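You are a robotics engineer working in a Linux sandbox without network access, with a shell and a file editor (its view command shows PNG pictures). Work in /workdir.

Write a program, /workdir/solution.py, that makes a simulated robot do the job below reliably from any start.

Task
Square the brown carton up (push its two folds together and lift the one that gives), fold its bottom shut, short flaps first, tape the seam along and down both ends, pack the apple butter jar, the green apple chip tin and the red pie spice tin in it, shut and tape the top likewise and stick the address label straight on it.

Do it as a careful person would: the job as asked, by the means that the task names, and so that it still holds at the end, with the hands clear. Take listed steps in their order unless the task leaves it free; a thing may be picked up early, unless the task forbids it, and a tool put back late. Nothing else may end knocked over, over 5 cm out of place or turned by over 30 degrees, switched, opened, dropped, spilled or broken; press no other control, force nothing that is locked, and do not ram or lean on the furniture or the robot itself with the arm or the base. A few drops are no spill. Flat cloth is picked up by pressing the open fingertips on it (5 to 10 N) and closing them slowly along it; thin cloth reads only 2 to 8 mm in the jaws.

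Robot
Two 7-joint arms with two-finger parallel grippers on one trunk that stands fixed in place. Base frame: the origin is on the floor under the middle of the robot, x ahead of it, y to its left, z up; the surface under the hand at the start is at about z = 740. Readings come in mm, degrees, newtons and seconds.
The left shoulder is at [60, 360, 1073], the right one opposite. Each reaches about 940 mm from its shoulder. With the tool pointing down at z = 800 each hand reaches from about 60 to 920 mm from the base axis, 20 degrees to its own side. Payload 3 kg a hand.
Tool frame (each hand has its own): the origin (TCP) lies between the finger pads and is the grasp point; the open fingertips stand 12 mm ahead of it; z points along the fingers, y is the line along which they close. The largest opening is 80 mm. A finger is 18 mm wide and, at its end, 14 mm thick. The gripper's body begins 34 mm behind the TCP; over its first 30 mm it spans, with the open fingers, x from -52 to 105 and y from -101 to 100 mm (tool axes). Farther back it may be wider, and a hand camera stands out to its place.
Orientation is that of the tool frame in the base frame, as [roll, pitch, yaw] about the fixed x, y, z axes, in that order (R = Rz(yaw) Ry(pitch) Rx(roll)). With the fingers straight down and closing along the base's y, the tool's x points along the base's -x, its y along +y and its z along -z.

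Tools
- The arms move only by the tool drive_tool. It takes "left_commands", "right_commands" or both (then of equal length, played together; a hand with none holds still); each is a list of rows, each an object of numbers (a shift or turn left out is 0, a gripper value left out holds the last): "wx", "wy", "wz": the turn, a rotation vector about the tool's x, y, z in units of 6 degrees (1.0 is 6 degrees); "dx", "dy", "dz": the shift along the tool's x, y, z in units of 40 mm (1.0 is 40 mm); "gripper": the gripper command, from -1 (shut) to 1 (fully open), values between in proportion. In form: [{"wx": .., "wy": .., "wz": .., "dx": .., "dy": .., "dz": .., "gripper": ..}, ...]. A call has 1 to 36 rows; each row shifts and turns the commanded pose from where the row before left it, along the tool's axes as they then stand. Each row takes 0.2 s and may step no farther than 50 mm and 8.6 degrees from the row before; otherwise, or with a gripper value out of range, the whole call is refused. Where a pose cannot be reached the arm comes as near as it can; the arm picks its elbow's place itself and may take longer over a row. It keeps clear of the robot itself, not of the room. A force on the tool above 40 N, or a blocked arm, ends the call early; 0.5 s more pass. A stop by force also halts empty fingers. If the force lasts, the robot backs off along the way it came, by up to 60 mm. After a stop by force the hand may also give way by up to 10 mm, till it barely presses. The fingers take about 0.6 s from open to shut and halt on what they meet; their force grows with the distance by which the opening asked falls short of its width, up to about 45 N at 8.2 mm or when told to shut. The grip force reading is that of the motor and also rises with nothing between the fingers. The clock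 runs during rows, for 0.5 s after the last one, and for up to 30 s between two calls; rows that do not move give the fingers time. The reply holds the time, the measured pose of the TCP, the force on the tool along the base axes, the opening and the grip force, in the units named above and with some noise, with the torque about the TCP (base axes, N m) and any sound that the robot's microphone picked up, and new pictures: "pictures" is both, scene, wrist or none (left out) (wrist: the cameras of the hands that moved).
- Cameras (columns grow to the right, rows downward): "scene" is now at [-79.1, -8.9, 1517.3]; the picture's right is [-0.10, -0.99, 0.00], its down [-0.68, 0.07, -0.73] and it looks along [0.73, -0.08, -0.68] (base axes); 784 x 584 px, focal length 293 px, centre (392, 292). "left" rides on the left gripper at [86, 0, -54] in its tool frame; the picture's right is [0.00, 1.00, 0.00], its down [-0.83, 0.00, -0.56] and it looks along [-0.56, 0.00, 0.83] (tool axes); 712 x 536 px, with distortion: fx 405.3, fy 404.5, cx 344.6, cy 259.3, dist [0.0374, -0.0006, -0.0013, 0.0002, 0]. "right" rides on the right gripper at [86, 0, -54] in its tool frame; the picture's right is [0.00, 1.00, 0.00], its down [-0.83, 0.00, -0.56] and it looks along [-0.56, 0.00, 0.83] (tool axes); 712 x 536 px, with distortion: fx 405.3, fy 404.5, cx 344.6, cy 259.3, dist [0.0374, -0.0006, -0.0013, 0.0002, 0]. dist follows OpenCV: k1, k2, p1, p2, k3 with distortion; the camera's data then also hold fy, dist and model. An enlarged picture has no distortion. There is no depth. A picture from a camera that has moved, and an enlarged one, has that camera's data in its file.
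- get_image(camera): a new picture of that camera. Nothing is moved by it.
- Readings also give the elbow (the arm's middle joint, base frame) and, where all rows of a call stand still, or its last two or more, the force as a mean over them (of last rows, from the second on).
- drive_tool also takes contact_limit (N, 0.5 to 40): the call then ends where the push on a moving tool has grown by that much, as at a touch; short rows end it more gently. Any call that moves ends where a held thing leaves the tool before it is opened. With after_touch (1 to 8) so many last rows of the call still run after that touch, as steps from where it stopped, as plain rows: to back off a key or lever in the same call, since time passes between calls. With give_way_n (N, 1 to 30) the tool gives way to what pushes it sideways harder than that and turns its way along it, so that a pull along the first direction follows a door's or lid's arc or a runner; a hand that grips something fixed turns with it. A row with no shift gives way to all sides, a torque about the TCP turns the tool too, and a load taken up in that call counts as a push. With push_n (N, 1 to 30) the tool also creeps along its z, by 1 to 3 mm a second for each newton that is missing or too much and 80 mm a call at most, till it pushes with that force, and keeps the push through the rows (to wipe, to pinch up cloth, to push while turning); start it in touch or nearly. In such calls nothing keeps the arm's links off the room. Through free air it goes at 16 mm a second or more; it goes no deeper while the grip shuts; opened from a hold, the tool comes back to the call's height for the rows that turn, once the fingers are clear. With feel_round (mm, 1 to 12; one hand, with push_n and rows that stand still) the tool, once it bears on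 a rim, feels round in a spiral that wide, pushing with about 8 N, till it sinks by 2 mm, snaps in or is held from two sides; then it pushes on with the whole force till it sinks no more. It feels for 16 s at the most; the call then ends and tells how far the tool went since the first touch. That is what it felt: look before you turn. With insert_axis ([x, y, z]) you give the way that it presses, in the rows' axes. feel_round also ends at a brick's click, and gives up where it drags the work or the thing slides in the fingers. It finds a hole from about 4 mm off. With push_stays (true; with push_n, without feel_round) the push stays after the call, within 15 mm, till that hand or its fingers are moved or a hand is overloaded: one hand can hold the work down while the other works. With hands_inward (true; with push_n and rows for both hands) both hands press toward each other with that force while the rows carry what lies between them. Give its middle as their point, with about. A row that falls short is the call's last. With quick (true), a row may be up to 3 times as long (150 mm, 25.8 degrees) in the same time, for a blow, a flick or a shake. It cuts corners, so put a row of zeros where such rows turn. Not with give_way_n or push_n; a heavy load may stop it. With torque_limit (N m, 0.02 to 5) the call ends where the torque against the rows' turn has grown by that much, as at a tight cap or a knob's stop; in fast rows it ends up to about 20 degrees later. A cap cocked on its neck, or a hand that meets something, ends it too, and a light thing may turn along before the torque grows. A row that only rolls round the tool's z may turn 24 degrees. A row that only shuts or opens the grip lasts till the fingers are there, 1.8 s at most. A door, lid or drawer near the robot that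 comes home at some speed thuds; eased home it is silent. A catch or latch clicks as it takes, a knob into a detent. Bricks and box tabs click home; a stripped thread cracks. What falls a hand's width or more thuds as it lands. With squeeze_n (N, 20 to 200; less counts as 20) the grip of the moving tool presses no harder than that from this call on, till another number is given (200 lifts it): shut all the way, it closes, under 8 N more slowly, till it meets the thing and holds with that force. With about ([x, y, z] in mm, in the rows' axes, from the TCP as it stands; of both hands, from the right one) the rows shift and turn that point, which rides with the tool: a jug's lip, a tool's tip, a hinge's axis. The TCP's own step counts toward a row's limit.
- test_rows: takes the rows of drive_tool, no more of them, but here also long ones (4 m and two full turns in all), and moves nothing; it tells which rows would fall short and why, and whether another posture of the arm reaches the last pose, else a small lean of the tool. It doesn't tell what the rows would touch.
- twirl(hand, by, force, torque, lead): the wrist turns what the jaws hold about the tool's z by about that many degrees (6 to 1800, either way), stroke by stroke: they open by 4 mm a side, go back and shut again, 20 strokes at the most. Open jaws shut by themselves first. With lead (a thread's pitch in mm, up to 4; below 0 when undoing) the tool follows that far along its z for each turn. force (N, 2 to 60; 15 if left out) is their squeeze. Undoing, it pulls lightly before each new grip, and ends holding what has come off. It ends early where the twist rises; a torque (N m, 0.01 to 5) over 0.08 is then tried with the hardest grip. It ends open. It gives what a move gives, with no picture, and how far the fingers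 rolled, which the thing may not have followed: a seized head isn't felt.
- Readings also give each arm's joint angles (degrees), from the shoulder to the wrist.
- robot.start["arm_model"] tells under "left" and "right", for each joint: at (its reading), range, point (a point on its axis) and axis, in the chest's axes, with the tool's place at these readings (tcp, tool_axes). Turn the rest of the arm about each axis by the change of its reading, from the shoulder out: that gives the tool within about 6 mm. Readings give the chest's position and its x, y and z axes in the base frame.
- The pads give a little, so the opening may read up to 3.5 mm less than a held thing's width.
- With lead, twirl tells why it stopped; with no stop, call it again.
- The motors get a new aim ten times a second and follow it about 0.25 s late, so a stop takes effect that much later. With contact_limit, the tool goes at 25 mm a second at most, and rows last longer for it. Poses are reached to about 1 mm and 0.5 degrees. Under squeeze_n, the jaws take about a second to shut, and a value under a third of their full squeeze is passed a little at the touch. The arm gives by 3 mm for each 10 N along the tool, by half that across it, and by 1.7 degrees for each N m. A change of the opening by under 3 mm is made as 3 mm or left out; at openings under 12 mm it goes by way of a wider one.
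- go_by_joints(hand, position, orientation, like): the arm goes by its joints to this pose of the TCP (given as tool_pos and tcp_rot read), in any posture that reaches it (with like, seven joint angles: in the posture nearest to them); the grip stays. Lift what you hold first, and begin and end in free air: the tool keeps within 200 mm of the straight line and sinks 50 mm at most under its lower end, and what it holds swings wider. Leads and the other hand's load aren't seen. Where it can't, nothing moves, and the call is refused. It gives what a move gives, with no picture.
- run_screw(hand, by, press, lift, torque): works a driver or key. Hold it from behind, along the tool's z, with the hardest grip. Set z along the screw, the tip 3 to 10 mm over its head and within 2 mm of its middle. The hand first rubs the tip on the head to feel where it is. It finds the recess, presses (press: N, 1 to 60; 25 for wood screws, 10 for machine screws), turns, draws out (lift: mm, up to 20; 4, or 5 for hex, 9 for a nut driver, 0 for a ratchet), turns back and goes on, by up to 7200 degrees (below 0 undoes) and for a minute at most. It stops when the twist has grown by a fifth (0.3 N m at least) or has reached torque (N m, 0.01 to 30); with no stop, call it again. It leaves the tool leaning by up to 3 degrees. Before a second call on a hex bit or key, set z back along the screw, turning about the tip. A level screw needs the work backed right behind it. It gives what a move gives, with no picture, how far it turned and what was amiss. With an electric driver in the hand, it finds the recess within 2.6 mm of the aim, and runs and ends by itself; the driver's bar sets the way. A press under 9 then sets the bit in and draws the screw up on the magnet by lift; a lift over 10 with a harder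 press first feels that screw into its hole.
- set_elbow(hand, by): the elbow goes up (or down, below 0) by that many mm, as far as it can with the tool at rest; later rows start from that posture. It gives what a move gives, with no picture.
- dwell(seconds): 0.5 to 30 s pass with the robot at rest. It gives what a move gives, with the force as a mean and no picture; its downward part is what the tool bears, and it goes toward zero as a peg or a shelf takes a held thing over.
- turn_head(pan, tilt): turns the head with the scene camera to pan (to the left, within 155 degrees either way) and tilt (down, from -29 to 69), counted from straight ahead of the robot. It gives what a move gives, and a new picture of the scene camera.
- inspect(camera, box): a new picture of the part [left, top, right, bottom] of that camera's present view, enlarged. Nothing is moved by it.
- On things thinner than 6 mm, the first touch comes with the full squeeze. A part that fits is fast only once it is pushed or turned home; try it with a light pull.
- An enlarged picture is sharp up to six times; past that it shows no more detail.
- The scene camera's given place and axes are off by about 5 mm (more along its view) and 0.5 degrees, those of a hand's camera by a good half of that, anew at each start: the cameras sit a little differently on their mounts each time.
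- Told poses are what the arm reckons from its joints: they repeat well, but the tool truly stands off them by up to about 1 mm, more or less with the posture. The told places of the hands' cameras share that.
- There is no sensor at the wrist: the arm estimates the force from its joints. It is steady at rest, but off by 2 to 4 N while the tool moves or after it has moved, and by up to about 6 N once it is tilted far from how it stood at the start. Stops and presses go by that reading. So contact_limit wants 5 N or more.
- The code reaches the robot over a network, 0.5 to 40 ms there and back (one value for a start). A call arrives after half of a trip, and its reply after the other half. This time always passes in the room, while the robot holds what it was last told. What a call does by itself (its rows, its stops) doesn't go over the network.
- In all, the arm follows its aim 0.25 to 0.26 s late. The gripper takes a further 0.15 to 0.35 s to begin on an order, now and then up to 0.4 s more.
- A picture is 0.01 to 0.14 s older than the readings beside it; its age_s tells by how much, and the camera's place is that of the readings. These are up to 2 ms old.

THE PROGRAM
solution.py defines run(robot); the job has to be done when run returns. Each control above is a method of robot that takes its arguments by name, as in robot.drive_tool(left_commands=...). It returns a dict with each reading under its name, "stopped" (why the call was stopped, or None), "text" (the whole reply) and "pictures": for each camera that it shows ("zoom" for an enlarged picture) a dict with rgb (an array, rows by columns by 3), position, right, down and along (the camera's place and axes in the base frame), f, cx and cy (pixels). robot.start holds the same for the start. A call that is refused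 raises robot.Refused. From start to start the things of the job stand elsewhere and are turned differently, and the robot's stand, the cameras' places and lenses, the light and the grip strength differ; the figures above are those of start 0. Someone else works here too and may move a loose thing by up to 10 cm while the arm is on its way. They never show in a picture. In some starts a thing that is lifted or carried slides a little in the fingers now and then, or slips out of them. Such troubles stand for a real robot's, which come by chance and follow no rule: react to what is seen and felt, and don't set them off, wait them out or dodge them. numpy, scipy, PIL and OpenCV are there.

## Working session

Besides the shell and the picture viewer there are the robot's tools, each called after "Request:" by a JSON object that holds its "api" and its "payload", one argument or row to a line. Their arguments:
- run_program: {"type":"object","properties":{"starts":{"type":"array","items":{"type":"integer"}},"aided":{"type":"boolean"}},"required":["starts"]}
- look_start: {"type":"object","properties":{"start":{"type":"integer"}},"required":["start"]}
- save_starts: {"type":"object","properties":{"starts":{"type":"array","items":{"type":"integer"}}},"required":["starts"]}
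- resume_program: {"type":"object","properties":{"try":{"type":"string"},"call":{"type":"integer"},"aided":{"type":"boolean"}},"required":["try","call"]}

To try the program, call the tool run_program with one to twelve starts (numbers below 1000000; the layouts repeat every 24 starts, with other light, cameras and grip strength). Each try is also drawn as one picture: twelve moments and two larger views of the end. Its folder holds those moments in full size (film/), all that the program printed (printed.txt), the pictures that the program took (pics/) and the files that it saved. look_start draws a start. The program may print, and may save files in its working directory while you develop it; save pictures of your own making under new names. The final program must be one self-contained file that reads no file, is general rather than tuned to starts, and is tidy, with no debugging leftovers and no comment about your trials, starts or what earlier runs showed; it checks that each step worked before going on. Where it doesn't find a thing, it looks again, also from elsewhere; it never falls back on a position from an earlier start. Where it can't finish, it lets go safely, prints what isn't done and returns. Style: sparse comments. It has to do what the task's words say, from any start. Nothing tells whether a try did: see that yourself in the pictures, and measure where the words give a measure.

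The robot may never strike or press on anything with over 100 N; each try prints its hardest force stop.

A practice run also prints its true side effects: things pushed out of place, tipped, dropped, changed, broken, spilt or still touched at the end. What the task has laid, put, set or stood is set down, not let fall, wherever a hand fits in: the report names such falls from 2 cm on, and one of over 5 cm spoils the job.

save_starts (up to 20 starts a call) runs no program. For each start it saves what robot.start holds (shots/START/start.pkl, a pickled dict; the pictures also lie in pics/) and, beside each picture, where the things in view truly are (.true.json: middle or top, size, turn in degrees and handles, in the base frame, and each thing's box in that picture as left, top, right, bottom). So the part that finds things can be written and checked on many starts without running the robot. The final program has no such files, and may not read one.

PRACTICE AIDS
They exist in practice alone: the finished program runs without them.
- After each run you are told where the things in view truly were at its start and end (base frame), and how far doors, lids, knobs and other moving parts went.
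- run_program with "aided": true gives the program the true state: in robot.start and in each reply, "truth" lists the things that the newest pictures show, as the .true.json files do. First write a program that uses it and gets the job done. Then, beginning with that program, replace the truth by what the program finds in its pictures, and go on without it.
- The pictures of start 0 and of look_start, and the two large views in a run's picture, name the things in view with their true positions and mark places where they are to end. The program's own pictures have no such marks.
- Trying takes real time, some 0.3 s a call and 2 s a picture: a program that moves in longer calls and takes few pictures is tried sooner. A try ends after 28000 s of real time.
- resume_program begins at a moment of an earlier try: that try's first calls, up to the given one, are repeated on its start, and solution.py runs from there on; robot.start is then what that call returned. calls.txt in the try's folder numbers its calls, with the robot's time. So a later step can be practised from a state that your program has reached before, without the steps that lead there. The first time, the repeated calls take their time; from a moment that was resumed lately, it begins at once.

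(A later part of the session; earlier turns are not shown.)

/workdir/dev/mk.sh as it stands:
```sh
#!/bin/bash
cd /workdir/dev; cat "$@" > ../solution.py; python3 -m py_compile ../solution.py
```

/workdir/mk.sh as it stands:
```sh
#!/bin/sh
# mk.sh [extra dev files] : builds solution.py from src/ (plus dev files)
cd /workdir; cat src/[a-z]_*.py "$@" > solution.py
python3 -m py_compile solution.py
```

```bash
cd /workdir && cat src/f_job.py src/h_close.py
```

```text
# ---------------------------------------------------------------- the job's state

Site = namedtuple('Site', 'work flat shelf')


class Job:
    def __init__(self, robot):
        self.arms = Arms(robot)
        self.eyes = Eyes(self.arms)
        self.goods = {}  # those that stand on the table
        self.packed = {}
        self.fold_heights = itertools.cycle((9, 10.5, 8))
        self.box = self.gun = self.gun_home = self.label = self.site = self.lifted = None
        self.squeezed, self.bottom_up, self.flaps, self.tape_run = False, True, OPEN, False

    def rim(self):
        """The height of the upper long flaps' hinges."""
        return TABLE + 2 * LONG_HINGE + (FLAP if self.bottom_up else CARD / 2) + 0.5

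    def on_box(self, along, across, z):
        return level(self.box, z) + along * heading(self.box[2]) + across * heading(self.box[2] + 90)

    def attempt(self, step, tries=3):
        """Repeats a step, which looks afresh each time, until it works."""
        for tries_left in reversed(range(tries)):
            try:
                return step(self)
            except Trouble as trouble:
                if not tries_left:
                    raise
                print(f'Trying again: {trouble}')
                self.arms.let_go()

    def obstacles(self):
        return self.goods if self.bottom_up else {**self.goods, OPEN_CARTON: self.box}

    def locate_flat_carton(self):
        self.arms.home()
        place = find_flat_carton(self.eyes.zoom_at(self.box, 230), self.eyes.table)
        self.box = self.eyes.search('flat carton', find_flat_carton, 'left') if place is None else place

    def locate_box(self, name, shape, guesses=((),), doubt=(), above=0):
        """Fits the carton's place near where it should be, and any further parameters from their guesses."""
        eyes, options = self.eyes, dict(doubt=V(30, 30, 15, *doubt), slack=1.8)
        looks = ((partial(eyes.zoom_at, self.box, 150, 260), (0,)), (partial(eyes.zoom_at, self.box, 250, 260), (-70, 0, 70)),
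                 (partial(eyes.look_over, 'left', self.box, 480, 220), (-70, 0, 70)))
        self.arms.home()
        for look, shifts in looks:
            views = [look()]
            starts = [V(*self.box + shift, *guess) for shift in block(shifts, shifts, (0,)) for guess in guesses]
            found = best_fit(shape, starts, views[0], 'card', 0.7, reaches=(30, 20, 10, 5, 3, 2), **options)
            if found is not None:
                break
        else:
            raise Trouble(f'the carton is not seen {name}')
        if above:
            views.append(eyes.look_over('left', found, above, 170, found[2] + 180))
            found, _ = fit(shape, found, views, 'card', (5, 3, 2), **options)
        self.arms.home('left')
        self.box = found[:3]
        return found[3:], views


def look_round(job):
    """Finds everything and picks the places to work at."""
    eyes = job.eyes
    job.arms.home()
    job.box = eyes.survey()
    job.gun = eyes.search('tape gun', find_gun, 'right')
    job.label = eyes.search('address label', find_label, 'right')
    for good in GOODS:
        job.goods[good] = look_for(job, good)[:2]
    feeder_side = feeder(job.label)[0][:, 1].max()
    table = eyes.table
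    free_to = table.front + 380 if table.leaflet is None else table.leaflet[:, 0].min()
    x = max(table.front + 90, min(610, free_to - 225))
    flat = V(x, max(40, feeder_side + 305), -90)
    # This place and turn of the seam leave the taping arm the most room in its joints.
    y, azimuth = (np.interp(x, (525, 610, 645), values) for values in ((80, 10, -15), (10, 1, -3)))
    work = V(x, max(y, feeder_side + 130), azimuth)
    job.site = Site(work, flat, max(flat[1] + 335, job.box[1] + 250))


# ---------------------------------------------------------------- the jar and the tins

HAND_POINTS = np.vstack([block((-9, 9), (-54, -40, 40, 54), (TIP,)), block((-9, 9), (-66, 66), (-9,)),
                         block((-28, 28), range(-102, 103, 17), (-37, -68, -100)), block((-52,), (-20, 20), (-45, -83)),
                         block((50, 68, 86), (-13, 13), (-37,)), block((105,), (-13, 13), (-52,)),
                         drum((0, 0), 48, (-110, -140))[::3]])
FIRM, SHALLOW = 16, 2  # how far from a good's top the TCP holds it
RAISING = ((180, -30), (0, 50))  # turns and tilts from which the hand can bring a fallen good upright

# The camera lies toward the azimuth; a positive tilt raises it.
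Clasp = namedtuple('Clasp', 'x y z azimuth tilt')


def clasp_pose(clasp, up=0):
    x, y, z, azimuth, tilt = clasp
    return pose((x, y, z + up), aim(sin(tilt) * heading(azimuth) - cos(tilt) * Z, heading(azimuth)))


def clasp_way(start, end, up):
    return [clasp_pose(clasp, up) for clasp in np.linspace(start, end, 10)]


def upright_clasps(good, place, tilts, depth):
    return [Clasp(*place, TABLE + good.height - depth, azimuth, tilt) for tilt in tilts for azimuth in range(75, 256, 15)]


def fallen_clasps(good, place, turns_and_tilts):
    grip = level(place) - (good.height / 2 - FIRM) * heading(place[2])
    return [Clasp(*grip[:2], TABLE + good.radius + 2, (place[2] + turn + 40) % 360 - 40, tilt) for turn, tilt in turns_and_tilts]


def room(good, things, points):
    """How far the points keep from the things other than that good."""
    return min([np.hypot(*(points[points[:, 2] < TABLE + other.height + 8, :2] - place[:2]).T).min(initial=999) - other.radius
                for other, place in things.items() if other != good], default=50)


def best_clasp(good, things, clasps):
    """The one in which the left hand keeps clearest of the other things and of its joints' limits, or None."""
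    rated = []
    for clasp in clasps:
        clear = room(good, things, carry(clasp_pose(clasp), HAND_POINTS))
        margin = leeway('left', clasp_pose(clasp), clasp_pose(clasp, 110)) if clear > 7 else -1
        if margin > 5:
            rated.append((min(clear, 25) + min(margin, 25) - 0.3 * abs(clasp.tilt) - 0.04 * abs(clasp.azimuth - 180), clasp))
    return max(rated)[1] if rated else None


def packing_clasp(good, things):
    return best_clasp(good, things, upright_clasps(good, things[good], [good.tilt], SHALLOW))


def holds(arms, good):
    return abs(arms.opening('left') + 1.5 - 2 * good.lid_radius) < 6


def look_for(job, good):
    return job.eyes.search(good.name, lambda view, table: find_good(view, table, good, job.gun), 'left')


def approach(job, good, clasp):
    """Brings the open hand over a standing good and aims the clasp anew by its camera."""
    arms, top = job.arms, TABLE + good.height - clasp.z
    arms.go('left', [clasp_pose(clasp, 130), clasp_pose(clasp, top + 50)], jaws=80)
    arms.go('left', clasp_pose(clasp, top + 26), step=15, wait=2)
    view = job.eyes.look('left')
    place, _ = fit(partial(lid, good), V(*clasp[:2]), [view], good.colour, (10, 5, 3))
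    if apart(place, clasp) > 10 or view.tone(good.colour)[silhouette(view, lid(good, place)) > 0].mean() < 0.55:
        raise Trouble(f'the {good.name} is not where it was')
    return Clasp(*place, *clasp[2:])


def take_good(job, good, clasp):
    arms = job.arms
    if arms.go('left', clasp_pose(clasp), step=10, wait=1, contact_limit=9):
        raise Trouble(f'the fingers struck the {good.name}')
    arms.grip('left', 0)
    if not holds(arms, good):
        raise Trouble(f'the fingers missed the {good.name}')


def carrying_way(job, good, start, end):
    """Low over the table, where a fall does little harm: round the other things if it can be, else over them."""
    def detour(p):
        return apart(start, p) + apart(p, end)

    held = drum((0, 0), good.radius + 10, (TABLE + 10,))
    middle = np.add(start, end) / 2
    spots = block(np.arange(job.eyes.table.front + 50, max(start.x, end.x), 30), np.linspace(start.y, end.y, 7), (0,))
    for spot in [middle, *sorted(spots, key=detour)]:
        via = V(*spot[:2], *middle[2:])
        way = clasp_way(start, via, 26) + clasp_way(via, end, 26)[1:]
        swept = np.vstack([[*carry(T, HAND_POINTS), *held + level(T[:3, 3], 0)] for T in way[2:-2]])
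        if room(good, job.obstacles(), swept) > 7 and leeway('left', *way[::3]) > 5:
            return way
    return clasp_way(start, end, 92)


def move_good(job, good, start, end):
    arms, way = job.arms, carrying_way(job, good, start, end)
    take_good(job, good, start)
    arms.go('left', way + [clasp_pose(end, 20)], step=20, turn=6)
    if not holds(arms, good):
        raise Trouble(f'the {good.name} slipped out of the fingers')
    arms.go('left', clasp_pose(end, -1), step=5, wait=1, contact_limit=7)
    arms.grip('left', 80)
    arms.go('left', clasp_pose(end, 110), step=25)
    job.goods[good] = V(end.x, end.y)


def shelved(job, good):
    return job.goods[good][1] > job.site.shelf - 8 and packing_clasp(good, job.goods) is not None


def shelf_places(job, good):
    """Free places beside the working area from which this good, and those already there, can be packed."""
    table, shelf = job.eyes.table, job.site.shelf
    near = max(table.front + 50, 480)
    spots = block(np.arange(near, 810, 20), np.arange(shelf, table.left - 45, 20), (0,))[:, :2]
    for spacing, spot in itertools.product((95, 75), sorted(spots, key=lambda p: p[0] + 0.7 * p[1])):
        goods = {**job.goods, good: spot}
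        if all(apart(spot, place) > spacing for other, place in goods.items() if other != good):
            if all(packing_clasp(other, goods) for other in goods if other == good or shelved(job, other)):
                yield spot


def plan_aside(job, goods):
    """The first of these goods that can be put aside, with the clasps for taking it and for setting it down."""
    for good in goods:
        pick = partial(best_clasp, good, job.obstacles())
        start = pick(upright_clasps(good, job.goods[good], (0, -15, -25, -35, -42), FIRM))
        for spot in shelf_places(job, good) if start else ():
            end = pick(upright_clasps(good, spot, [start.tilt], FIRM))
            if end:
                return good, start, end
    raise Trouble('the goods stand so that the hand cannot get at them')


def put_aside(job, goods):
    good, start, end = plan_aside(job, goods)
    move_good(job, good, approach(job, good, start), end)


def plan_raising(job, good, place):
    """Clasps that stand a fallen good on the shelf or lay it where this can be done next, or None."""
    pick = partial(best_clasp, good, job.obstacles())
    for hold in (*RAISING, *itertools.product((180, 0), (0, -20, 25))):
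        start = pick(fallen_clasps(good, place, [hold]))
        for spot in shelf_places(job, good) if start else ():
            if hold in RAISING:
                end = pick(upright_clasps(good, spot, [start.tilt - math.copysign(90, start.tilt)], FIRM))
            else:
                places = [p for p in block(spot[:1], spot[1:], range(-90, 91, 30)) if pick(fallen_clasps(good, p, RAISING))]
                end = pick([clasp for p in places for clasp in fallen_clasps(good, p, [hold])])
            if end and leeway('left', *clasp_way(start, end, 60)) > 5:
                return start, end
    return None


def locate_goods(job):
    """Finds the goods that are still on the table, and stands up any that has fallen over."""
    for _ in range(6):
        places = {good: look_for(job, good) for good in job.goods}
        job.goods = {good: place[:2] for good, place in places.items()}
        fallen = next((good for good in places if len(places[good]) == 3), None)
        if fallen is None:
            return
        clasps = plan_raising(job, fallen, places[fallen])
        if clasps:
            job.arms.go('left', [clasp_pose(clasps[0], up) for up in (220, 130, 70)], jaws=80, step=30)
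            move_good(job, fallen, *clasps)
        else:
            put_aside(job, [good for good in places if 0 < apart(places[good], places[fallen]) < 130])
    raise Trouble('the goods do not stay upright')


def make_room(job):
    for _ in range(6):
        locate_goods(job)
        in_the_way = [good for good in GOODS if not shelved(job, good)]
        if not in_the_way:
            return
        put_aside(job, sorted(in_the_way, key=lambda good: -good.tilt))
    raise Trouble('the goods are still in the way')


# ---------------------------------------------------------------- folding the flaps

def locate_standing(job, *guesses, close=False):
    """Finds the standing carton and the angles of its upper flaps, which are like one of the guesses."""
    def shape(p):
        return standing_carton(p[:3], p[3:7], p[7], job.bottom_up)

    above = job.rim() - TABLE + 290 if close else 0
    found, views = job.locate_box('standing', shape, [(*flaps, 90) for flaps in guesses], (6, 6, 6, 6, 4), above)
    job.flaps = V(*(flap_angle(job, views, flap, found[4]) if -25 < angle < 78 else angle for flap, angle in enumerate(found[:4])))
    if job.flaps[[LEFT, RIGHT]].max() > 20:
        job.flaps[[NEAR, FAR]] = SPRUNG[[NEAR, FAR]]
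    return views


def flap_angle(job, views, flap, corner):
    """A folded flap is no part of the outline, so it is found by the sharp lines of its three edges."""
    slopes = [np.dstack(np.gradient(np.log(view.rgb[..., 0] + 20))[::-1]) for view in views]
    edges = (((1, 5), (3, 7)), ((0, 1), (2, 3)), ((4, 5), (6, 7)))

    def sharpness(slope, a, b):
        normal = unit(b - a)[::-1] * V(1, -1)
        lines = a + np.linspace(0.15, 0.85, 20)[:, None] * (b - a) + V(-1, 0, 1)[:, None, None] * normal
        steep = abs(sample(slope, lines) @ normal)
        return (steep / (steep + 0.05)).mean(1).max()

    def match(angle):
        slab = standing_carton(job.box, OPEN + angle, corner, job.bottom_up)[3 * flap + 1]
        return sum(max(sharpness(slope, *view.project(slab[list(ends)])) for ends in faces)
                   for view, slope in zip(views, slopes) for faces in edges)

    return max(range(-40 if flap in (LEFT, RIGHT) else -10, 91, 2), key=match)


def touching(R, point, normal):
    """The pose with axes R whose fingertips touch, at point, a face with that outward normal."""
    return pose(point - R @ V(9 * np.clip(-5 * R[:, 0] @ normal, -1, 1), 0, TIP), R)


def preload(angle):
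    return np.interp(angle, (0, 30), (3, 1))


def fold_short(hand, job, start):
    """Shut fingertips follow a short flap's edge past level: the left hand the near one, the right the far one."""
    arms, sign = job.arms, 1 if hand == 'left' else -1
    inward, side = sign * heading(job.box[2]), sign * heading(job.box[2] + 90)
    hinge = job.on_box(-sign * HALF_LENGTH, sign * 27, job.rim() - 4)
    most = 108 if job.bottom_up else 104

    def edge(angle, dz):
        lean = 0 if hand == 'left' else np.interp(angle, (20, 65), (20, 0))
        R = aim(-cos(lean) * Z - sin(lean) * side, side)
        tip = hinge + (70 * sin(angle) - 4) * inward + (70 * cos(angle) + 1.75 * sin(angle) + dz) * Z + 9 * side
        return pose(tip - R @ V(9, 0, TIP), R)

    start = start if start > 8 else 0
    arms.go(hand, [edge(start, 70), edge(start, 14)], jaws=0, step=30)
    arms.go(hand, edge(start, -preload(start)), step=7, wait=1)
    arms.go(hand, [edge(a, -preload(a)) for a in np.linspace(start + 5, start + 30, 6)], step=6)
    arms.go(hand, [edge(a, -1) for a in np.linspace(start + 40, most, 8)], step=10, wait=3)
    arms.go(hand, [edge(a, 2) for a in np.linspace(most, 50, 5)] + [edge(50, 15)], step=14)
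    arms.go(hand, [edge(50, 110), HOME[hand]])


def long_edge(job, hand, angle, dz):
    """Shut fingertips on the edge of the long flap on that hand's side."""
    inward = heading(job.box[2] + (-90 if hand == 'left' else 90))
    tilt = np.interp(angle, (0, 55), (10 if hand == 'left' else 28, 42))
    R = aim(sin(tilt) * inward - cos(tilt) * Z, -inward)
    along, outer = sin(angle) * inward + cos(angle) * Z, sin(angle) * Z - cos(angle) * inward
    edge = level(job.box, job.rim()) - HALF_WIDTH * inward + 70 * along + (1.75 + 9 * max(0, sin(angle + tilt - 90))) * outer
    return pose(edge + dz * Z - TIP * R[:, 2], R)


def long_arc(job, hand, first, last, steps):
    return [long_edge(job, hand, a, -preload(a)) for a in np.linspace(first, last, steps)]


def leave_long(job, hand):
    arms = job.arms
    arms.go(hand, [long_edge(job, hand, a, 3) for a in np.linspace(90, 35, 5)] + [long_edge(job, hand, 35, 40)], step=14)
    arms.go(hand, [long_edge(job, hand, 20, 100), HOME[hand]])


def fold_right_long(job, start):
    """The left hand keeps both short flaps down until the long one is over them."""
    arms, left, start = job.arms, heading(job.box[2] + 90), start - 3.5

    def hold(dz):
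        return pose(job.on_box(0, 38, job.rim() - 4 + TIP + dz), down(job.box[2] + 90))

    over = long_edge(job, 'right', start, 20)
    arms.move([hold(150), hold(55)], [shifted(over, 70 * Z - 60 * left), over], jaws={'left': 80, 'right': 0}, step=30)
    arms.go('left', hold(1), step=8, wait=1)
    arms.go('right', long_arc(job, 'right', start, start, 1), step=7, wait=2)
    arms.go('right', long_arc(job, 'right', start + 5, 40, 9), step=7)
    arms.go('left', [hold(30), shifted(hold(90), 4 * left), shifted(hold(170), 60 * left), HOME['left']], step=30)
    arms.go('right', long_arc(job, 'right', 48, 91, 6), step=9, wait=3)
    leave_long(job, 'right')


def fold_left_long(job, start):
    arms, start = job.arms, start - 1
    arms.go('left', [long_edge(job, 'left', start, 80), long_edge(job, 'left', start, 14)], jaws=0, step=30)
    arms.go('left', long_arc(job, 'left', start, start, 1), step=7, wait=1)
    arms.go('left', long_arc(job, 'left', start + 5, 30, 7) + long_arc(job, 'left', 40, 91, 6), step=9, wait=3)
    leave_long(job, 'left')


def fold_flaps(job):
    """The short flaps first. Each one springs back to about its rest angle until tape holds it."""
    order = ((NEAR, partial(fold_short, 'left'), 57), (FAR, partial(fold_short, 'right'), 57),
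             (RIGHT, fold_right_long, 41), (LEFT, fold_left_long, 41))
    locate_standing(job, job.flaps, close=True)
    for k, (flap, fold, rest) in enumerate(order):
        if any(job.flaps[later] > angle - 16 for later, _, angle in order[k:]):
            continue
        before = job.flaps.copy()
        fold(job, before[flap])
        job.flaps[flap] = rest
        locate_standing(job, job.flaps, before, close=True)
        if job.flaps[flap] <= rest - 16:
            raise Trouble('a flap has not stayed folded')
```

```bash
cd /workdir && cat src/a_math.py src/b_things.py src/c_eyes.py src/e_sight.py
```

```text
"""Squares up a flat carton, tapes its bottom, packs it, tapes its top and labels it.

Lengths are in mm, angles in degrees, forces in N, all in the robot's base frame.
"""
import contextlib
import itertools
import math
import re
from collections import Counter, namedtuple
from functools import partial

import cv2
import numpy as np
from scipy.spatial.transform import Rotation

X, Y, Z = np.eye(3)
HANDS = ('left', 'right')
TABLE = 740.0


class Trouble(Exception):
    """A step that did not work."""


class OutOfReach(Trouble):
    """A move that the arm could not make."""


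# ---------------------------------------------------------------- geometry

def V(*values):
    return np.array(values, float)


def sin(degrees):
    return math.sin(math.radians(degrees))


def cos(degrees):
    return math.cos(math.radians(degrees))


def wrap(degrees, period=360):
    return (degrees + period / 2) % period - period / 2


def unit(v):
    return v / np.linalg.norm(v, axis=-1, keepdims=True)


def heading(azimuth):
    return V(cos(azimuth), sin(azimuth), 0)


def azimuth_of(v):
    return math.degrees(math.atan2(v[1], v[0]))


def level(p, z=TABLE):
    return V(p[0], p[1], z)


def apart(p, q):
    return math.hypot(p[0] - q[0], p[1] - q[1])


def rot(axis, degrees):
    return Rotation.from_rotvec(unit(axis) * math.radians(degrees)).as_matrix()


def pose(p=(0, 0, 0), R=np.eye(3)):
    T = np.eye(4)
    T[:3, :3], T[:3, 3] = R, p
    return T


def inverse(T):
    return pose(-T[:3, :3].T @ T[:3, 3], T[:3, :3].T)


def carry(T, points):
    return np.asarray(points, float) @ T[:3, :3].T + T[:3, 3]


def shifted(T, d):
    return pose(T[:3, 3] + d, T[:3, :3])


def turned(T, point, axis, degrees):
    R = rot(axis, degrees)
    return pose(point + R @ (T[:3, 3] - point), R @ T[:3, :3])


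def aim(z, x):
    """Tool axes with the fingers along z and the camera's side as near to x as can be."""
    z = unit(z)
    x = unit(x - (x @ z) * z)
    return np.column_stack([x, np.cross(z, x), z])


def down(azimuth):
    return aim(-Z, heading(azimuth))


def gap(A, B):
    turn = Rotation.from_matrix(A[:3, :3].T @ B[:3, :3]).magnitude()
    return np.linalg.norm(A[:3, 3] - B[:3, 3]), math.degrees(turn)


def between(A, B, t):
    w = Rotation.from_matrix(A[:3, :3].T @ B[:3, :3]).as_rotvec()
    return pose(A[:3, 3] + t * (B[:3, 3] - A[:3, 3]), A[:3, :3] @ Rotation.from_rotvec(w * t).as_matrix())


def standing(place, z=TABLE):
    """The frame of a thing at place = (x, y, azimuth)."""
    return pose(level(place, z), rot(Z, place[2]))


def block(xs, ys, zs):
    return np.array([(x, y, z) for x in xs for y in ys for z in zs], float)


def drum(centre, radius, zs):
    return np.array([level(centre, z) + radius * heading(a) for z in zs for a in range(0, 360, 12)])


# ---------------------------------------------------------------- the things

HALF_LENGTH, HALF_WIDTH, CARD = 101.7, 71.7, 3.4
LONG_HINGE, SHORT_HINGE, FLAP = 51.0, 47.3, 70.3
FAR, LEFT, NEAR, RIGHT = range(4)
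OPEN, SPREAD, SPRUNG, SHUT = V(0, 0, 0, 0), V(0, -48, 0, -48), V(85, 41, 85, 41), V(90, 90, 90, 90)
LABEL_Z = TABLE + 75

# along: its place on the carton's length; tilt: how the hand leans to keep off the short flaps
Good = namedtuple('Good', 'name colour body_colour radius height lid_radius lid_height along tilt')
GOODS = (Good('apple butter jar', 'gold', 'warm', 26, 66, 24.5, 13, 64, -19),
         Good('green apple chip tin', 'green', 'green', 27, 70, 27, 24, -55, 35),
         Good('red pie spice tin', 'red', 'red', 22, 55, 22, 22, 5, 3))
OPEN_CARTON = namedtuple('Obstacle', 'radius height')(140, 175)


def carton(corner=90, plus=OPEN, minus=OPEN):
    """Walls and flaps as slabs about the carton's middle: x along the long walls, z through the tube.

    corner is the angle between the walls. plus and minus give how far the flaps at either end of z
    are folded in, for the walls at +x, +y, -x and -y.
    """
    slant = 70 * heading(corner)
    corners = [100 * X - slant, 100 * X + slant, -100 * X + slant, -100 * X - slant]
    slabs = []
    for i in range(4):
        a, b = corners[i], corners[(i + 1) % 4]
        along, half = unit(b - a), np.linalg.norm(b - a) / 2
        out = np.cross(along, Z)
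        middle = (a + b) / 2 + out * CARD / 2
        hinge = LONG_HINGE if i % 2 else SHORT_HINGE
        skin = (-CARD / 2, CARD / 2)
        slabs.append(middle + block((-half, half), skin, (-hinge, hinge)) @ np.array([along, out, Z]))
        for up, folded in ((Z, plus[i]), (-Z, minus[i])):
            axes = np.array([along, cos(folded) * out + sin(folded) * up, cos(folded) * up - sin(folded) * out])
            slabs.append(middle + hinge * up + block((3 - half, half - 3), skin, (0, FLAP)) @ axes)
    return slabs


def placed(T, solids):
    return [carry(T, solid) for solid in solids]


def lying_carton(place, corner):
    """On a long wall; place gives the tube's middle and the way from the left fold to the right one."""
    return placed(standing(place, TABLE + CARD + 70 * sin(corner)) @ pose(R=rot(X, 90)), carton(corner))


def flat_carton(place):
    return lying_carton(place, 2)


def standing_carton(place, flaps, corner, bottom_up):
    """Bottom up, it stands on its open top flaps; else on its shut bottom."""
    z = TABLE + LONG_HINGE + (FLAP if bottom_up else CARD / 2)
    return placed(standing(place, z), carton(corner, flaps, OPEN if bottom_up else SHUT))


def carton_on_end(place, flaps):
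    """Standing on a short wall, its shut bottom ahead."""
    return placed(standing(place, TABLE + HALF_LENGTH + CARD / 2) @ pose(R=rot(Y, 90)), carton(90, SHUT, flaps))


def lid(good, place):
    return [drum(place, good.lid_radius, (TABLE + good.height - good.lid_height, TABLE + good.height - 0.5))]


def fallen_frame(good, place):
    """place gives the middle of a good that lies on its side, and the way from its lid to its foot."""
    return standing(place, TABLE + good.radius) @ pose(good.height / 2 * X, rot(Y, -90))


def fallen_good(good, place):
    """Its parts on either side of the paper band."""
    top = drum((0, 0), good.lid_radius, (0.6 * good.height, good.height - 0.5))
    return placed(fallen_frame(good, place), [top, drum((0, 0), good.radius, (1, 13))])


def gun_frame(place):
    """x runs from the handle to the roller, y to the side of the roll."""
    return standing(place, TABLE + 29)


def gun_red_parts(place):
    handle = np.vstack([block((-150.5, -18.5), (-24.6, -12.2), (-14, 10)), block((-146.5, -22.5), (-28.6, -8.2), (-14, 10)),
                        block((-146.5, -22.5), (-24.6, -12.2), (-18, 14))])
    return placed(gun_frame(place), [handle, drum((37.1, 9), 37.6, (24,))])


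def label_sheet(place):
    return placed(standing(place, LABEL_Z), [block((-57, 57), (-38, 38), (0,))])


def feeder(label):
    return placed(standing(label), [block((-34, 86), (-59, 59), (0, LABEL_Z - TABLE))])


# ---------------------------------------------------------------- pictures

class Lens:
    """What is learnt about a camera: the table's colour in it and the error of its told place."""

    def __init__(self, mm, degrees):
        self.grey = V(150, 150, 150)
        self.error = np.zeros(6)
        self.doubt = V(mm, mm, mm, degrees, degrees, degrees)


class View:
    def __init__(self, picture, lens):
        self.lens, self.f, self.centre = lens, picture['f'], V(picture['cx'], picture['cy'])
        rgb = np.ascontiguousarray(picture['rgb'], np.uint8)
        if picture.get('dist') is not None:
            def matrix(fy):
                return np.array([[self.f, 0, picture['cx']], [0, fy, picture['cy']], [0, 0, 1]], float)
            rgb = cv2.undistort(rgb, matrix(picture['fy']), V(*picture['dist']), None, matrix(self.f))
        self.rgb = cv2.GaussianBlur(rgb.astype(np.float32), (0, 0), 0.7)
        self.size = V(rgb.shape[1], rgb.shape[0])
        axes = np.column_stack([picture['right'], picture['down'], picture['along']])
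        self.told = pose(picture['position'], Rotation.from_matrix(axes).as_matrix())

    def frame(self):
        error = self.lens.error
        return self.told @ pose(error[:3], Rotation.from_rotvec(error[3:], degrees=True).as_matrix())

    def project(self, points):
        p = carry(inverse(self.frame()), points)
        return self.centre + self.f * p[..., :2] / np.maximum(p[..., 2:], 1)

    def shows(self, uv, border=0):
        return ((uv >= border) & (uv <= self.size - 1 - border)).all(-1)

    def pixels_per_mm(self, point):
        return self.f / np.linalg.norm(point - self.told[:3, 3])

    def tone(self, colour):
        """How much each pixel is of that colour, from 0 to 1."""
        r, g, b = np.moveaxis(self.rgb / self.lens.grey.astype(np.float32), -1, 0)
        total = r + g + b + 0.4

        def ramp(value, low, high):
            return np.clip((value - low) / (high - low), 0, 1)

        warm = (r - b) / total
        if colour == 'warm':
            return ramp(warm, 0.06, 0.14)
        if colour == 'card':
            return ramp(warm, 0.04, 0.15) * ramp((g - b) / total, 0.01, 0.05)
        if colour == 'gold':
            return ramp((np.minimum(r, g) - b) / total, 0.13, 0.21) * ramp(g / (r + 0.01), 0.66, 0.74)
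        if colour == 'green':
            return ramp((g - np.maximum(r, b)) / total, 0.03, 0.15)
        if colour == 'red':
            return ramp((r - 1.6 * np.maximum(g, b)) / total, 0.03, 0.2)
        if colour == 'white':
            return ramp(np.minimum(r, np.minimum(g, b)), 0.3, 1.8)
        if colour == 'paper':
            return ramp(warm, 0.02, 0.04) * ramp(warm, 0.13, 0.11) * ramp(g, 0.85, 1.0)
        if colour == 'dim':
            return ramp(g, 0.8, 0.72) * ramp(warm, 0.13, 0.1)
        if colour == 'dark':
            return ramp(g, 0.6, 0.5) * ramp(warm, 0.015, -0.015)
        return ramp(abs(warm), 0.06, 0.04) * ramp(g, 0.72, 0.8)

    def learn_grey(self, points):
        """Takes the commonest colour at these points for the table's."""
        uv = self.project(points)
        colours = sample(self.rgb, uv[self.shows(uv, 4)][None])[0] + 1
        casts = colours / colours.sum(1, keepdims=True)
        plain = np.linalg.norm(casts - 1 / 3, axis=1) < 0.07
        near = np.linalg.norm(casts - np.median(casts[plain], axis=0), axis=1) < 0.015
        self.lens.grey = np.median(colours[near], axis=0)


def sample(image, uv):
    uv = uv.astype(np.float32)
    return cv2.remap(image, uv[..., 0], uv[..., 1], cv2.INTER_LINEAR, borderValue=0)


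class Plan:
    """A level grid of points, for seeing a picture from straight above."""

    def __init__(self, xs, ys, z, cell=2):
        self.xs, self.ys, self.cell = np.arange(*xs, cell), np.arange(*ys, cell), cell
        self.points = block(self.xs, self.ys, (z,)).reshape(len(self.xs), len(self.ys), 3)

    def tone(self, view, colour):
        return sample(view.tone(colour), view.project(self.points))

    def blobs(self, mask, least, opening=6, closing=0):
        """The points of each patch of at least that area, largest first."""
        mask = mask.astype(np.uint8)
        for operation, mm in ((cv2.MORPH_CLOSE, closing), (cv2.MORPH_OPEN, opening)):
            mask = cv2.morphologyEx(mask, operation, np.ones((int(mm / self.cell) | 1,) * 2, np.uint8))
        _, labels, stats, _ = cv2.connectedComponentsWithStats(mask, connectivity=4)
        areas = stats[1:, cv2.CC_STAT_AREA] * self.cell ** 2
        return [self.points[labels == i + 1][:, :2] for i in np.argsort(-areas) if areas[i] >= least]


def rectangle(points):
    """Middle, azimuth of the long side, length and width of the least rectangle round the points."""
    middle, (a, b), azimuth = cv2.minAreaRect(points.astype(np.float32))
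    return V(*middle), azimuth + (90 if b > a else 0), max(a, b), min(a, b)


def silhouette(view, solids):
    cover = np.zeros(view.rgb.shape[:2], np.uint8)
    for solid in solids:
        hull = cv2.convexHull(np.clip(view.project(solid), -2e3, 4e3).astype(np.float32))
        cv2.fillConvexPoly(cover, np.round(hull * 16).astype(np.int32), 1, shift=4)
    return cover


class Outline:
    """Points on the outline of convex solids, each matched to the picture's nearest falling edge."""

    def __init__(self, view, tone, solids, reach):
        self.view, corners = view, np.vstack(solids)
        self.scale = view.pixels_per_mm(corners.mean(0))
        uv = view.project(corners)
        spacing = max(3, np.ptp(uv, axis=0).sum() / 150)
        rows, first = [], 0
        for solid in solids:
            hull = first + cv2.convexHull(uv[first:first + len(solid)].astype(np.float32), returnPoints=False)[:, 0]
            for i, j in zip(hull, np.roll(hull, -1)):
                n = min(200, int(np.linalg.norm(uv[j] - uv[i]) / spacing + 0.7))
                rows += [(i, j, (k + 0.5) / n) for k in range(n)]
            first += len(solid)
        rows = np.array(rows).reshape(-1, 3)
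        self.i, self.j, self.t = rows[:, 0].astype(int), rows[:, 1].astype(int), rows[:, 2:]
        self.normal = unit(uv[self.j] - uv[self.i])[:, ::-1] * V(1, -1)
        here = self.points(corners)
        beyond = here[:, None] + V(2, 2 + 4 * self.scale)[:, None] * self.normal[:, None]
        keep = view.shows(here, 8) & ~sample(silhouette(view, solids), beyond).any(1)
        self.count = max(keep.sum(), 1)
        offsets = np.arange(-reach * self.scale - 2, reach * self.scale + 2.1, 0.5)
        profile = sample(tone, here[:, None] + offsets[:, None] * self.normal[:, None])
        fall, offsets = np.maximum(profile[:, :-6] - profile[:, 6:], 0), offsets[3:-3]
        peak = (fall * (1 - 0.4 * abs(offsets) / offsets[-1])).argmax(1)
        strength = fall[np.arange(len(fall)), peak]
        weight = np.maximum(fall - strength[:, None] / 2, 0) * (abs(offsets - offsets[peak, None]) < 3.1) + 1e-9
        self.edge = here + ((weight @ offsets) / weight.sum(1))[:, None] * self.normal
        self.keep = keep & (strength > 0.25 * np.ptp(np.percentile(profile, (5, 95))) + 0.04) & view.shows(self.edge, 6)

    def points(self, corners):
        return self.view.project(corners[self.i] * (1 - self.t) + corners[self.j] * self.t)

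    def misfit(self, corners):
        return ((self.points(corners) - self.edge) * self.normal).sum(1)[self.keep] / self.scale


def fit(shape, start, views, colour, reaches=(14, 6, 3, 2), lenses=(), doubt=30, slack=1.2):
    """Fits the parameters of shape, and the errors of the given lenses, to its outline in the views.

    Returns the parameters and the share of the outline that matches within slack mm, in the worst view.
    """
    n, tones = len(start), [view.tone(colour) for view in views]
    prior = np.concatenate([start, np.zeros(6 * len(lenses))])
    doubts = np.concatenate([np.broadcast_to(doubt, n)] + [lens.doubt for lens in lenses])
    p = np.concatenate([start] + [lens.error for lens in lenses])

    def corners(q):
        for k, lens in enumerate(lenses):
            lens.error = q[n + 6 * k:n + 6 * k + 6]
        return np.vstack(shape(q[:n]))

    def misfit(q):
        points = corners(q)
        return np.concatenate([outline.misfit(points) for outline in outlines])

    for reach in reaches:
        outlines = [Outline(view, tone, shape(p[:n]), reach) for view, tone in zip(views, tones)]
        r = misfit(p)
        J = np.column_stack([(misfit(p + 0.05 * axis) - r) / 0.05 for axis in np.eye(len(p))])
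        step = np.zeros(len(p))
        for width in np.geomspace(reach, reach / 4, 5):
            weighted = J.T * (0.4 / (1 + ((r + J @ step) / width) ** 2))
            step = np.linalg.solve(weighted @ J + np.diag(doubts ** -2.0), -weighted @ r - (p - prior) / doubts ** 2)
        p = p + step
        points = corners(p)
    return p[:n], min((abs(o.misfit(points)) < slack + 0.7 / o.scale).sum() / o.count for o in outlines)


def best_fit(shape, starts, view, colour, least, **options):
    fits = [fit(shape, start, [view], colour, **options) for start in starts]
    place, share = max(fits, key=lambda f: f[1], default=(None, 0))
    return place if share >= least else None


def share_of(view, colour, points):
    return float(sample(view.tone(colour), view.project(points)[None]).mean())


# ---------------------------------------------------------------- finding things

Table = namedtuple('Table', 'front left leaflet')


def find_table(view):
    view.learn_grey(Plan((560, 800), (-560, 480), TABLE, 8).points.reshape(-1, 3))
    plan = Plan((200, 1150), (-700, 900), TABLE, 4)
    bare, dim = plan.tone(view, 'table') > 0.5, plan.tone(view, 'dim') > 0.5
    ahead = abs(plan.ys) < 300
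    under = (dim[:, ahead].sum(1) > 4 * bare[:, ahead].sum(1)) & (dim[:, ahead].mean(1) > 0.35) & (plan.xs < 640)
    front = plan.xs[under].max(initial=plan.xs[0]) + 8
    strip = bare[(plan.xs > front + 10) & (plan.xs < front + 100)].mean(0) > 0.3
    off = np.convolve(strip, np.ones(20), 'full')[19:] == 0
    left = plan.ys[np.argmax(off & (plan.ys > 350))] - 4
    behind = (plan.points[..., 0] > front + 250) & (plan.points[..., 0] < front + 620) & (abs(plan.points[..., 1]) < 450)
    sheets = plan.blobs((plan.tone(view, 'paper') > 0.5) & behind, 8000, 20, 12)
    leaflet = cv2.convexHull(sheets[0].astype(np.float32))[:, 0] if sheets else None
    return Table(front, left, leaflet)


def table_plan(table, z):
    return Plan((table.front - 70, table.front + 600), (table.left - 1320, table.left + 10), z)


def find_flat_carton(view, table):
    """The slots between the upper layer's flaps lie nearer to the left fold, which tells the ends apart."""
    def slots(place):
        across = [*range(-110, -60, 3), *range(60, 110, 3)]
        points = carry(standing(place, TABLE + 12), block(range(-44, -15), across, (0,))).reshape(29, -1, 3)
        shades = sample(view.rgb[..., 0], view.project(points)).mean(1)
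        return 1 - shades.min() / (np.median(shades) + 1)

    plan = table_plan(table, TABLE + 9)
    card = (plan.tone(view, 'card') > 0.5) & (plan.points[..., 0] > table.front - 15)
    for blob in plan.blobs(card, 45000, 30, 10)[:2]:
        middle, azimuth, _, _ = rectangle(blob)
        starts = [V(*middle, wrap(azimuth + turn)) for turn in (0, 90, 180, 270)]
        fits = [fit(flat_carton, start, [view], 'card', (25, 14, 6, 3, 2)) for start in starts]
        place, share = max(fits, key=lambda f: min(f[1], 0.5) + slots(f[0]))
        if share > 0.4 and slots(place) > 0.07:
            return place
    return None


def find_good(view, table, good, gun):
    """Its place (x, y) if it stands, or (x, y, azimuth) if it has fallen over."""
    def patches(z, least, opening):
        plan = table_plan(table, TABLE + z)
        middles = [blob.mean(0) for blob in plan.blobs(plan.tone(view, good.colour) > 0.5, least, opening)]
        return [p for p in middles if apart(p, gun) > 170][:5]

    def band(T, z, colour):
        facing = azimuth_of(carry(inverse(T), view.told[:3, 3]))
        return share_of(view, colour, carry(T, [good.radius * heading(facing + a) + z * Z for a in range(-40, 41, 10)]))

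    def banded(place):
        T, depth = fallen_frame(good, place), good.lid_height - 4.5
        lid_first = band(T, good.height - depth, good.colour) > band(T, depth, good.colour) + 0.3
        return lid_first and band(T, 8, good.body_colour) > band(T, 24, good.body_colour) + 0.2

    upright = best_fit(partial(lid, good), patches(good.height - 8, 900, 14), view, good.colour, 0.6, slack=1.8)
    if upright is not None and band(pose(level(upright)), 8, good.body_colour) > 0.3:
        return upright
    starts = [V(*p + 20 * heading(a)[:2], a) for p in patches(good.radius + 10, 200, 6)[:3] for a in range(0, 360, 30)]
    fits = [fit(partial(fallen_good, good), start, [view], good.body_colour, (20, 12, 6, 3, 2)) for start in starts]
    place, share = max((f for f in fits if banded(f[0])), key=lambda f: f[1], default=(None, 0))
    return place if share > (0.5 if upright is None else 0.7) else upright


def find_gun(view, table):
    plan = table_plan(table, TABLE + 50)
    blobs = plan.blobs(plan.tone(view, 'red') > 0.5, 1500, 8)[:6]
    starts = []
    for hub in blobs:
        for handle in blobs:
            way = hub.mean(0) - handle.mean(0)
            if 100 < np.linalg.norm(way) < 165 and rectangle(handle)[2] > 100:
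                azimuth = azimuth_of(way) + wrap(rectangle(handle)[1] - azimuth_of(way), 180)
                starts.append(V(*(hub.mean(0) - (rot(Z, azimuth) @ V(37, 9, 0))[:2]), azimuth))
    return best_fit(gun_red_parts, starts, view, 'red', 0.6)


def find_label(view, table):
    """The label's middle and the azimuth from its free end to the end that lies on the feeder."""
    def on_feeder(place):
        return view.tone('dark')[silhouette(view, feeder(place)) > silhouette(view, label_sheet(place))].mean()

    plan = table_plan(table, LABEL_Z)
    dark, white = plan.tone(view, 'dark') > 0.5, plan.tone(view, 'white')
    for blob in plan.blobs(dark & (plan.points[..., 0] > table.front + 5), 3000, 8, 6)[:4]:
        hull = cv2.convexHull(blob.astype(np.float32))
        if cv2.contourArea(hull) > 35000:
            continue
        near = np.linalg.norm(plan.points[..., :2] - hull[:, 0].mean(0), axis=-1) < 130
        for sheet in plan.blobs(near & (white > 0.85 * np.percentile(white[near], 95)), 4000, 10, 14)[:1]:
            middle, azimuth, _, _ = rectangle(sheet)
            place = best_fit(label_sheet, [V(*middle, azimuth)], view, 'white', 0.6, reaches=(5, 3, 2))
            if place is not None:
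                return max((V(*place[:2], wrap(place[2] + turn)) for turn in (0, 180)), key=on_feeder)
    return None


# ---------------------------------------------------------------- looking

def camera_over(point, height, back, azimuth=180):
    """A hand pose whose camera is that far above the table and looks at the point from that azimuth."""
    return pose(level(point, TABLE + height - 54) + (back - 86) * heading(azimuth), down(azimuth))


class Eyes:
    def __init__(self, arms):
        self.arms = arms
        self.lenses = {'scene': Lens(6, 0.6), 'left': Lens(3, 0.35), 'right': Lens(3, 0.35)}
        self.wide = self.table = None

    def look(self, camera):
        return View(self.arms.robot.get_image(camera=camera)['pictures'][camera], self.lenses[camera])

    def zoom(self, points):
        """An enlarged picture from the head that takes in these points."""
        uv = self.wide.project(points)
        size = self.wide.size
        half = size * np.clip((np.ptp(uv, axis=0) / size).max(), 1 / 6, 1) / 2
        middle = np.clip((uv.min(0) + uv.max(0)) / 2, half, size - half)
        reply = self.arms.robot.inspect(camera='scene', box=[*(middle - half).tolist(), *(middle + half).tolist()])
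        return View(reply['pictures']['zoom'], self.lenses['scene'])

    def zoom_at(self, point, radius, height=0):
        return self.zoom(level(point) + block((-radius, radius), (-radius, radius), (0, height)))

    def zoom_across(self, right, left):
        return self.zoom(block((self.table.front - 20, self.table.front + 560), (right, left), (TABLE,)))

    def look_over(self, hand, point, height, back, azimuth=180):
        self.arms.go(hand, camera_over(point, height, back, azimuth), jaws=80, wait=2)
        return self.look(hand)

    def survey(self):
        """Finds the table and the flat carton, and uses the carton to true up all three cameras."""
        for pan, tilt in ((0, 45), (0, 52), (8, 40)):
            reply = self.arms.call('turn_head', pan=pan, tilt=tilt)
            self.wide = View(reply['pictures']['scene'], self.lenses['scene'])
            self.table = find_table(self.wide)
            place = find_flat_carton(self.wide, self.table)
            if place is not None:
                break
        else:
            raise Trouble('the flat carton is not to be seen')
        views = [self.zoom_at(place, 210)]
        around = Plan((self.table.front + 10, place[0] + 200), (place[1] - 350, place[1] + 350), TABLE, 8).points
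        for hand, side in (('left', 105), ('right', 255)):
            views += [self.look_over(hand, place, 360, 200, azimuth) for azimuth in (180, side)]
            views[-2].learn_grey(around.reshape(-1, 3))
            self.arms.home(hand)
        lenses = list(self.lenses.values())
        place, share = fit(flat_carton, place, views, 'card', (28, 14, 6, 3, 3, 3), lenses, slack=3)
        if share < 0.7:
            for lens in lenses:
                lens.error = np.zeros(6)
            raise Trouble('the cameras do not agree on where the carton lies')
        self.table = find_table(self.wide)
        return place

    def search(self, name, finder, hand):
        """Looks for a thing with the head, and then from above with that hand."""
        table, side = self.table, 1 if hand == 'left' else -1
        self.arms.home()
        halves = [(-150, table.left), (table.left - 1300, 0)][::side]
        for half in halves:
            place = finder(self.zoom_across(*half), table)
            if place is not None:
                return place
        for y in (500, 250, 0):
            place = finder(self.look_over(hand, (min(table.front + 230, 760), side * y), 380, 230), table)
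            if place is not None:
                self.arms.home(hand)
                return place
        raise Trouble(f'the {name} is not to be seen')
```

```bash
cd /workdir && ./mk.sh && cp -r src bak/src_087 && cp solution.py bak/solution_087.py && wc -l solution.py && grep -n "open(\|truth\|json\|pickle\|print(" solution.py && cat src/z_run.py && python3 -m pyflakes solution.py 2>&1 | head
```

```text
1964 solution.py
831:                print(f'Trying again: {trouble}')
1143:def break_open(job, height):
1230:        folds = break_open(job, next(job.fold_heights)) if corner < 7 else take_folds(job, corner)
1931:        print(f'The label lies {abs(skew):.0f} degrees askew.')
1961:            print(f'Stopped: {trouble}. Not done: {", ".join(name for name, _, _ in STEPS[k:])}.')
1964:    print('The carton is packed, taped and labelled.')


# ---------------------------------------------------------------- the job

STEPS = (  # what it is, how it is done and how often it may be tried
    ('finding the things', look_round, 2),
    ('making room', make_room, 6),
    ('squaring the carton up', square_up, 4),
    ('standing it bottom up', stand_bottom_up, 3),
    ('folding the bottom shut', fold_flaps, 4),
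    ('taping the bottom', tape_seam, 3),
    ('tipping the carton on end', tip_on_end, 3),
    ('standing it upright', stand_upright, 3),
    ('spreading the top flaps', spread_long_flaps, 3),
    *((f'packing the {good.name}', partial(pack_good, good), 5) for good in GOODS),
    ('raising the top flaps', erect_long_flaps, 3),
    ('folding the top shut', fold_flaps, 4),
    ('taping the top', tape_seam, 3),
    ('sticking the label on', stick_label, 1),
    ('pressing the label down', press_label, 2),
    ('putting the tape gun back', return_gun, 3))


def run(robot):
    job = Job(robot)
    for k, (_, step, tries) in enumerate(STEPS):
        try:
            job.attempt(step, tries)
        except Exception as trouble:
            print(f'Stopped: {trouble}. Not done: {", ".join(name for name, _, _ in STEPS[k:])}.')
            job.arms.let_go()
            return
    print('The carton is packed, taped and labelled.')
python3.13: No module named pyflakes
```

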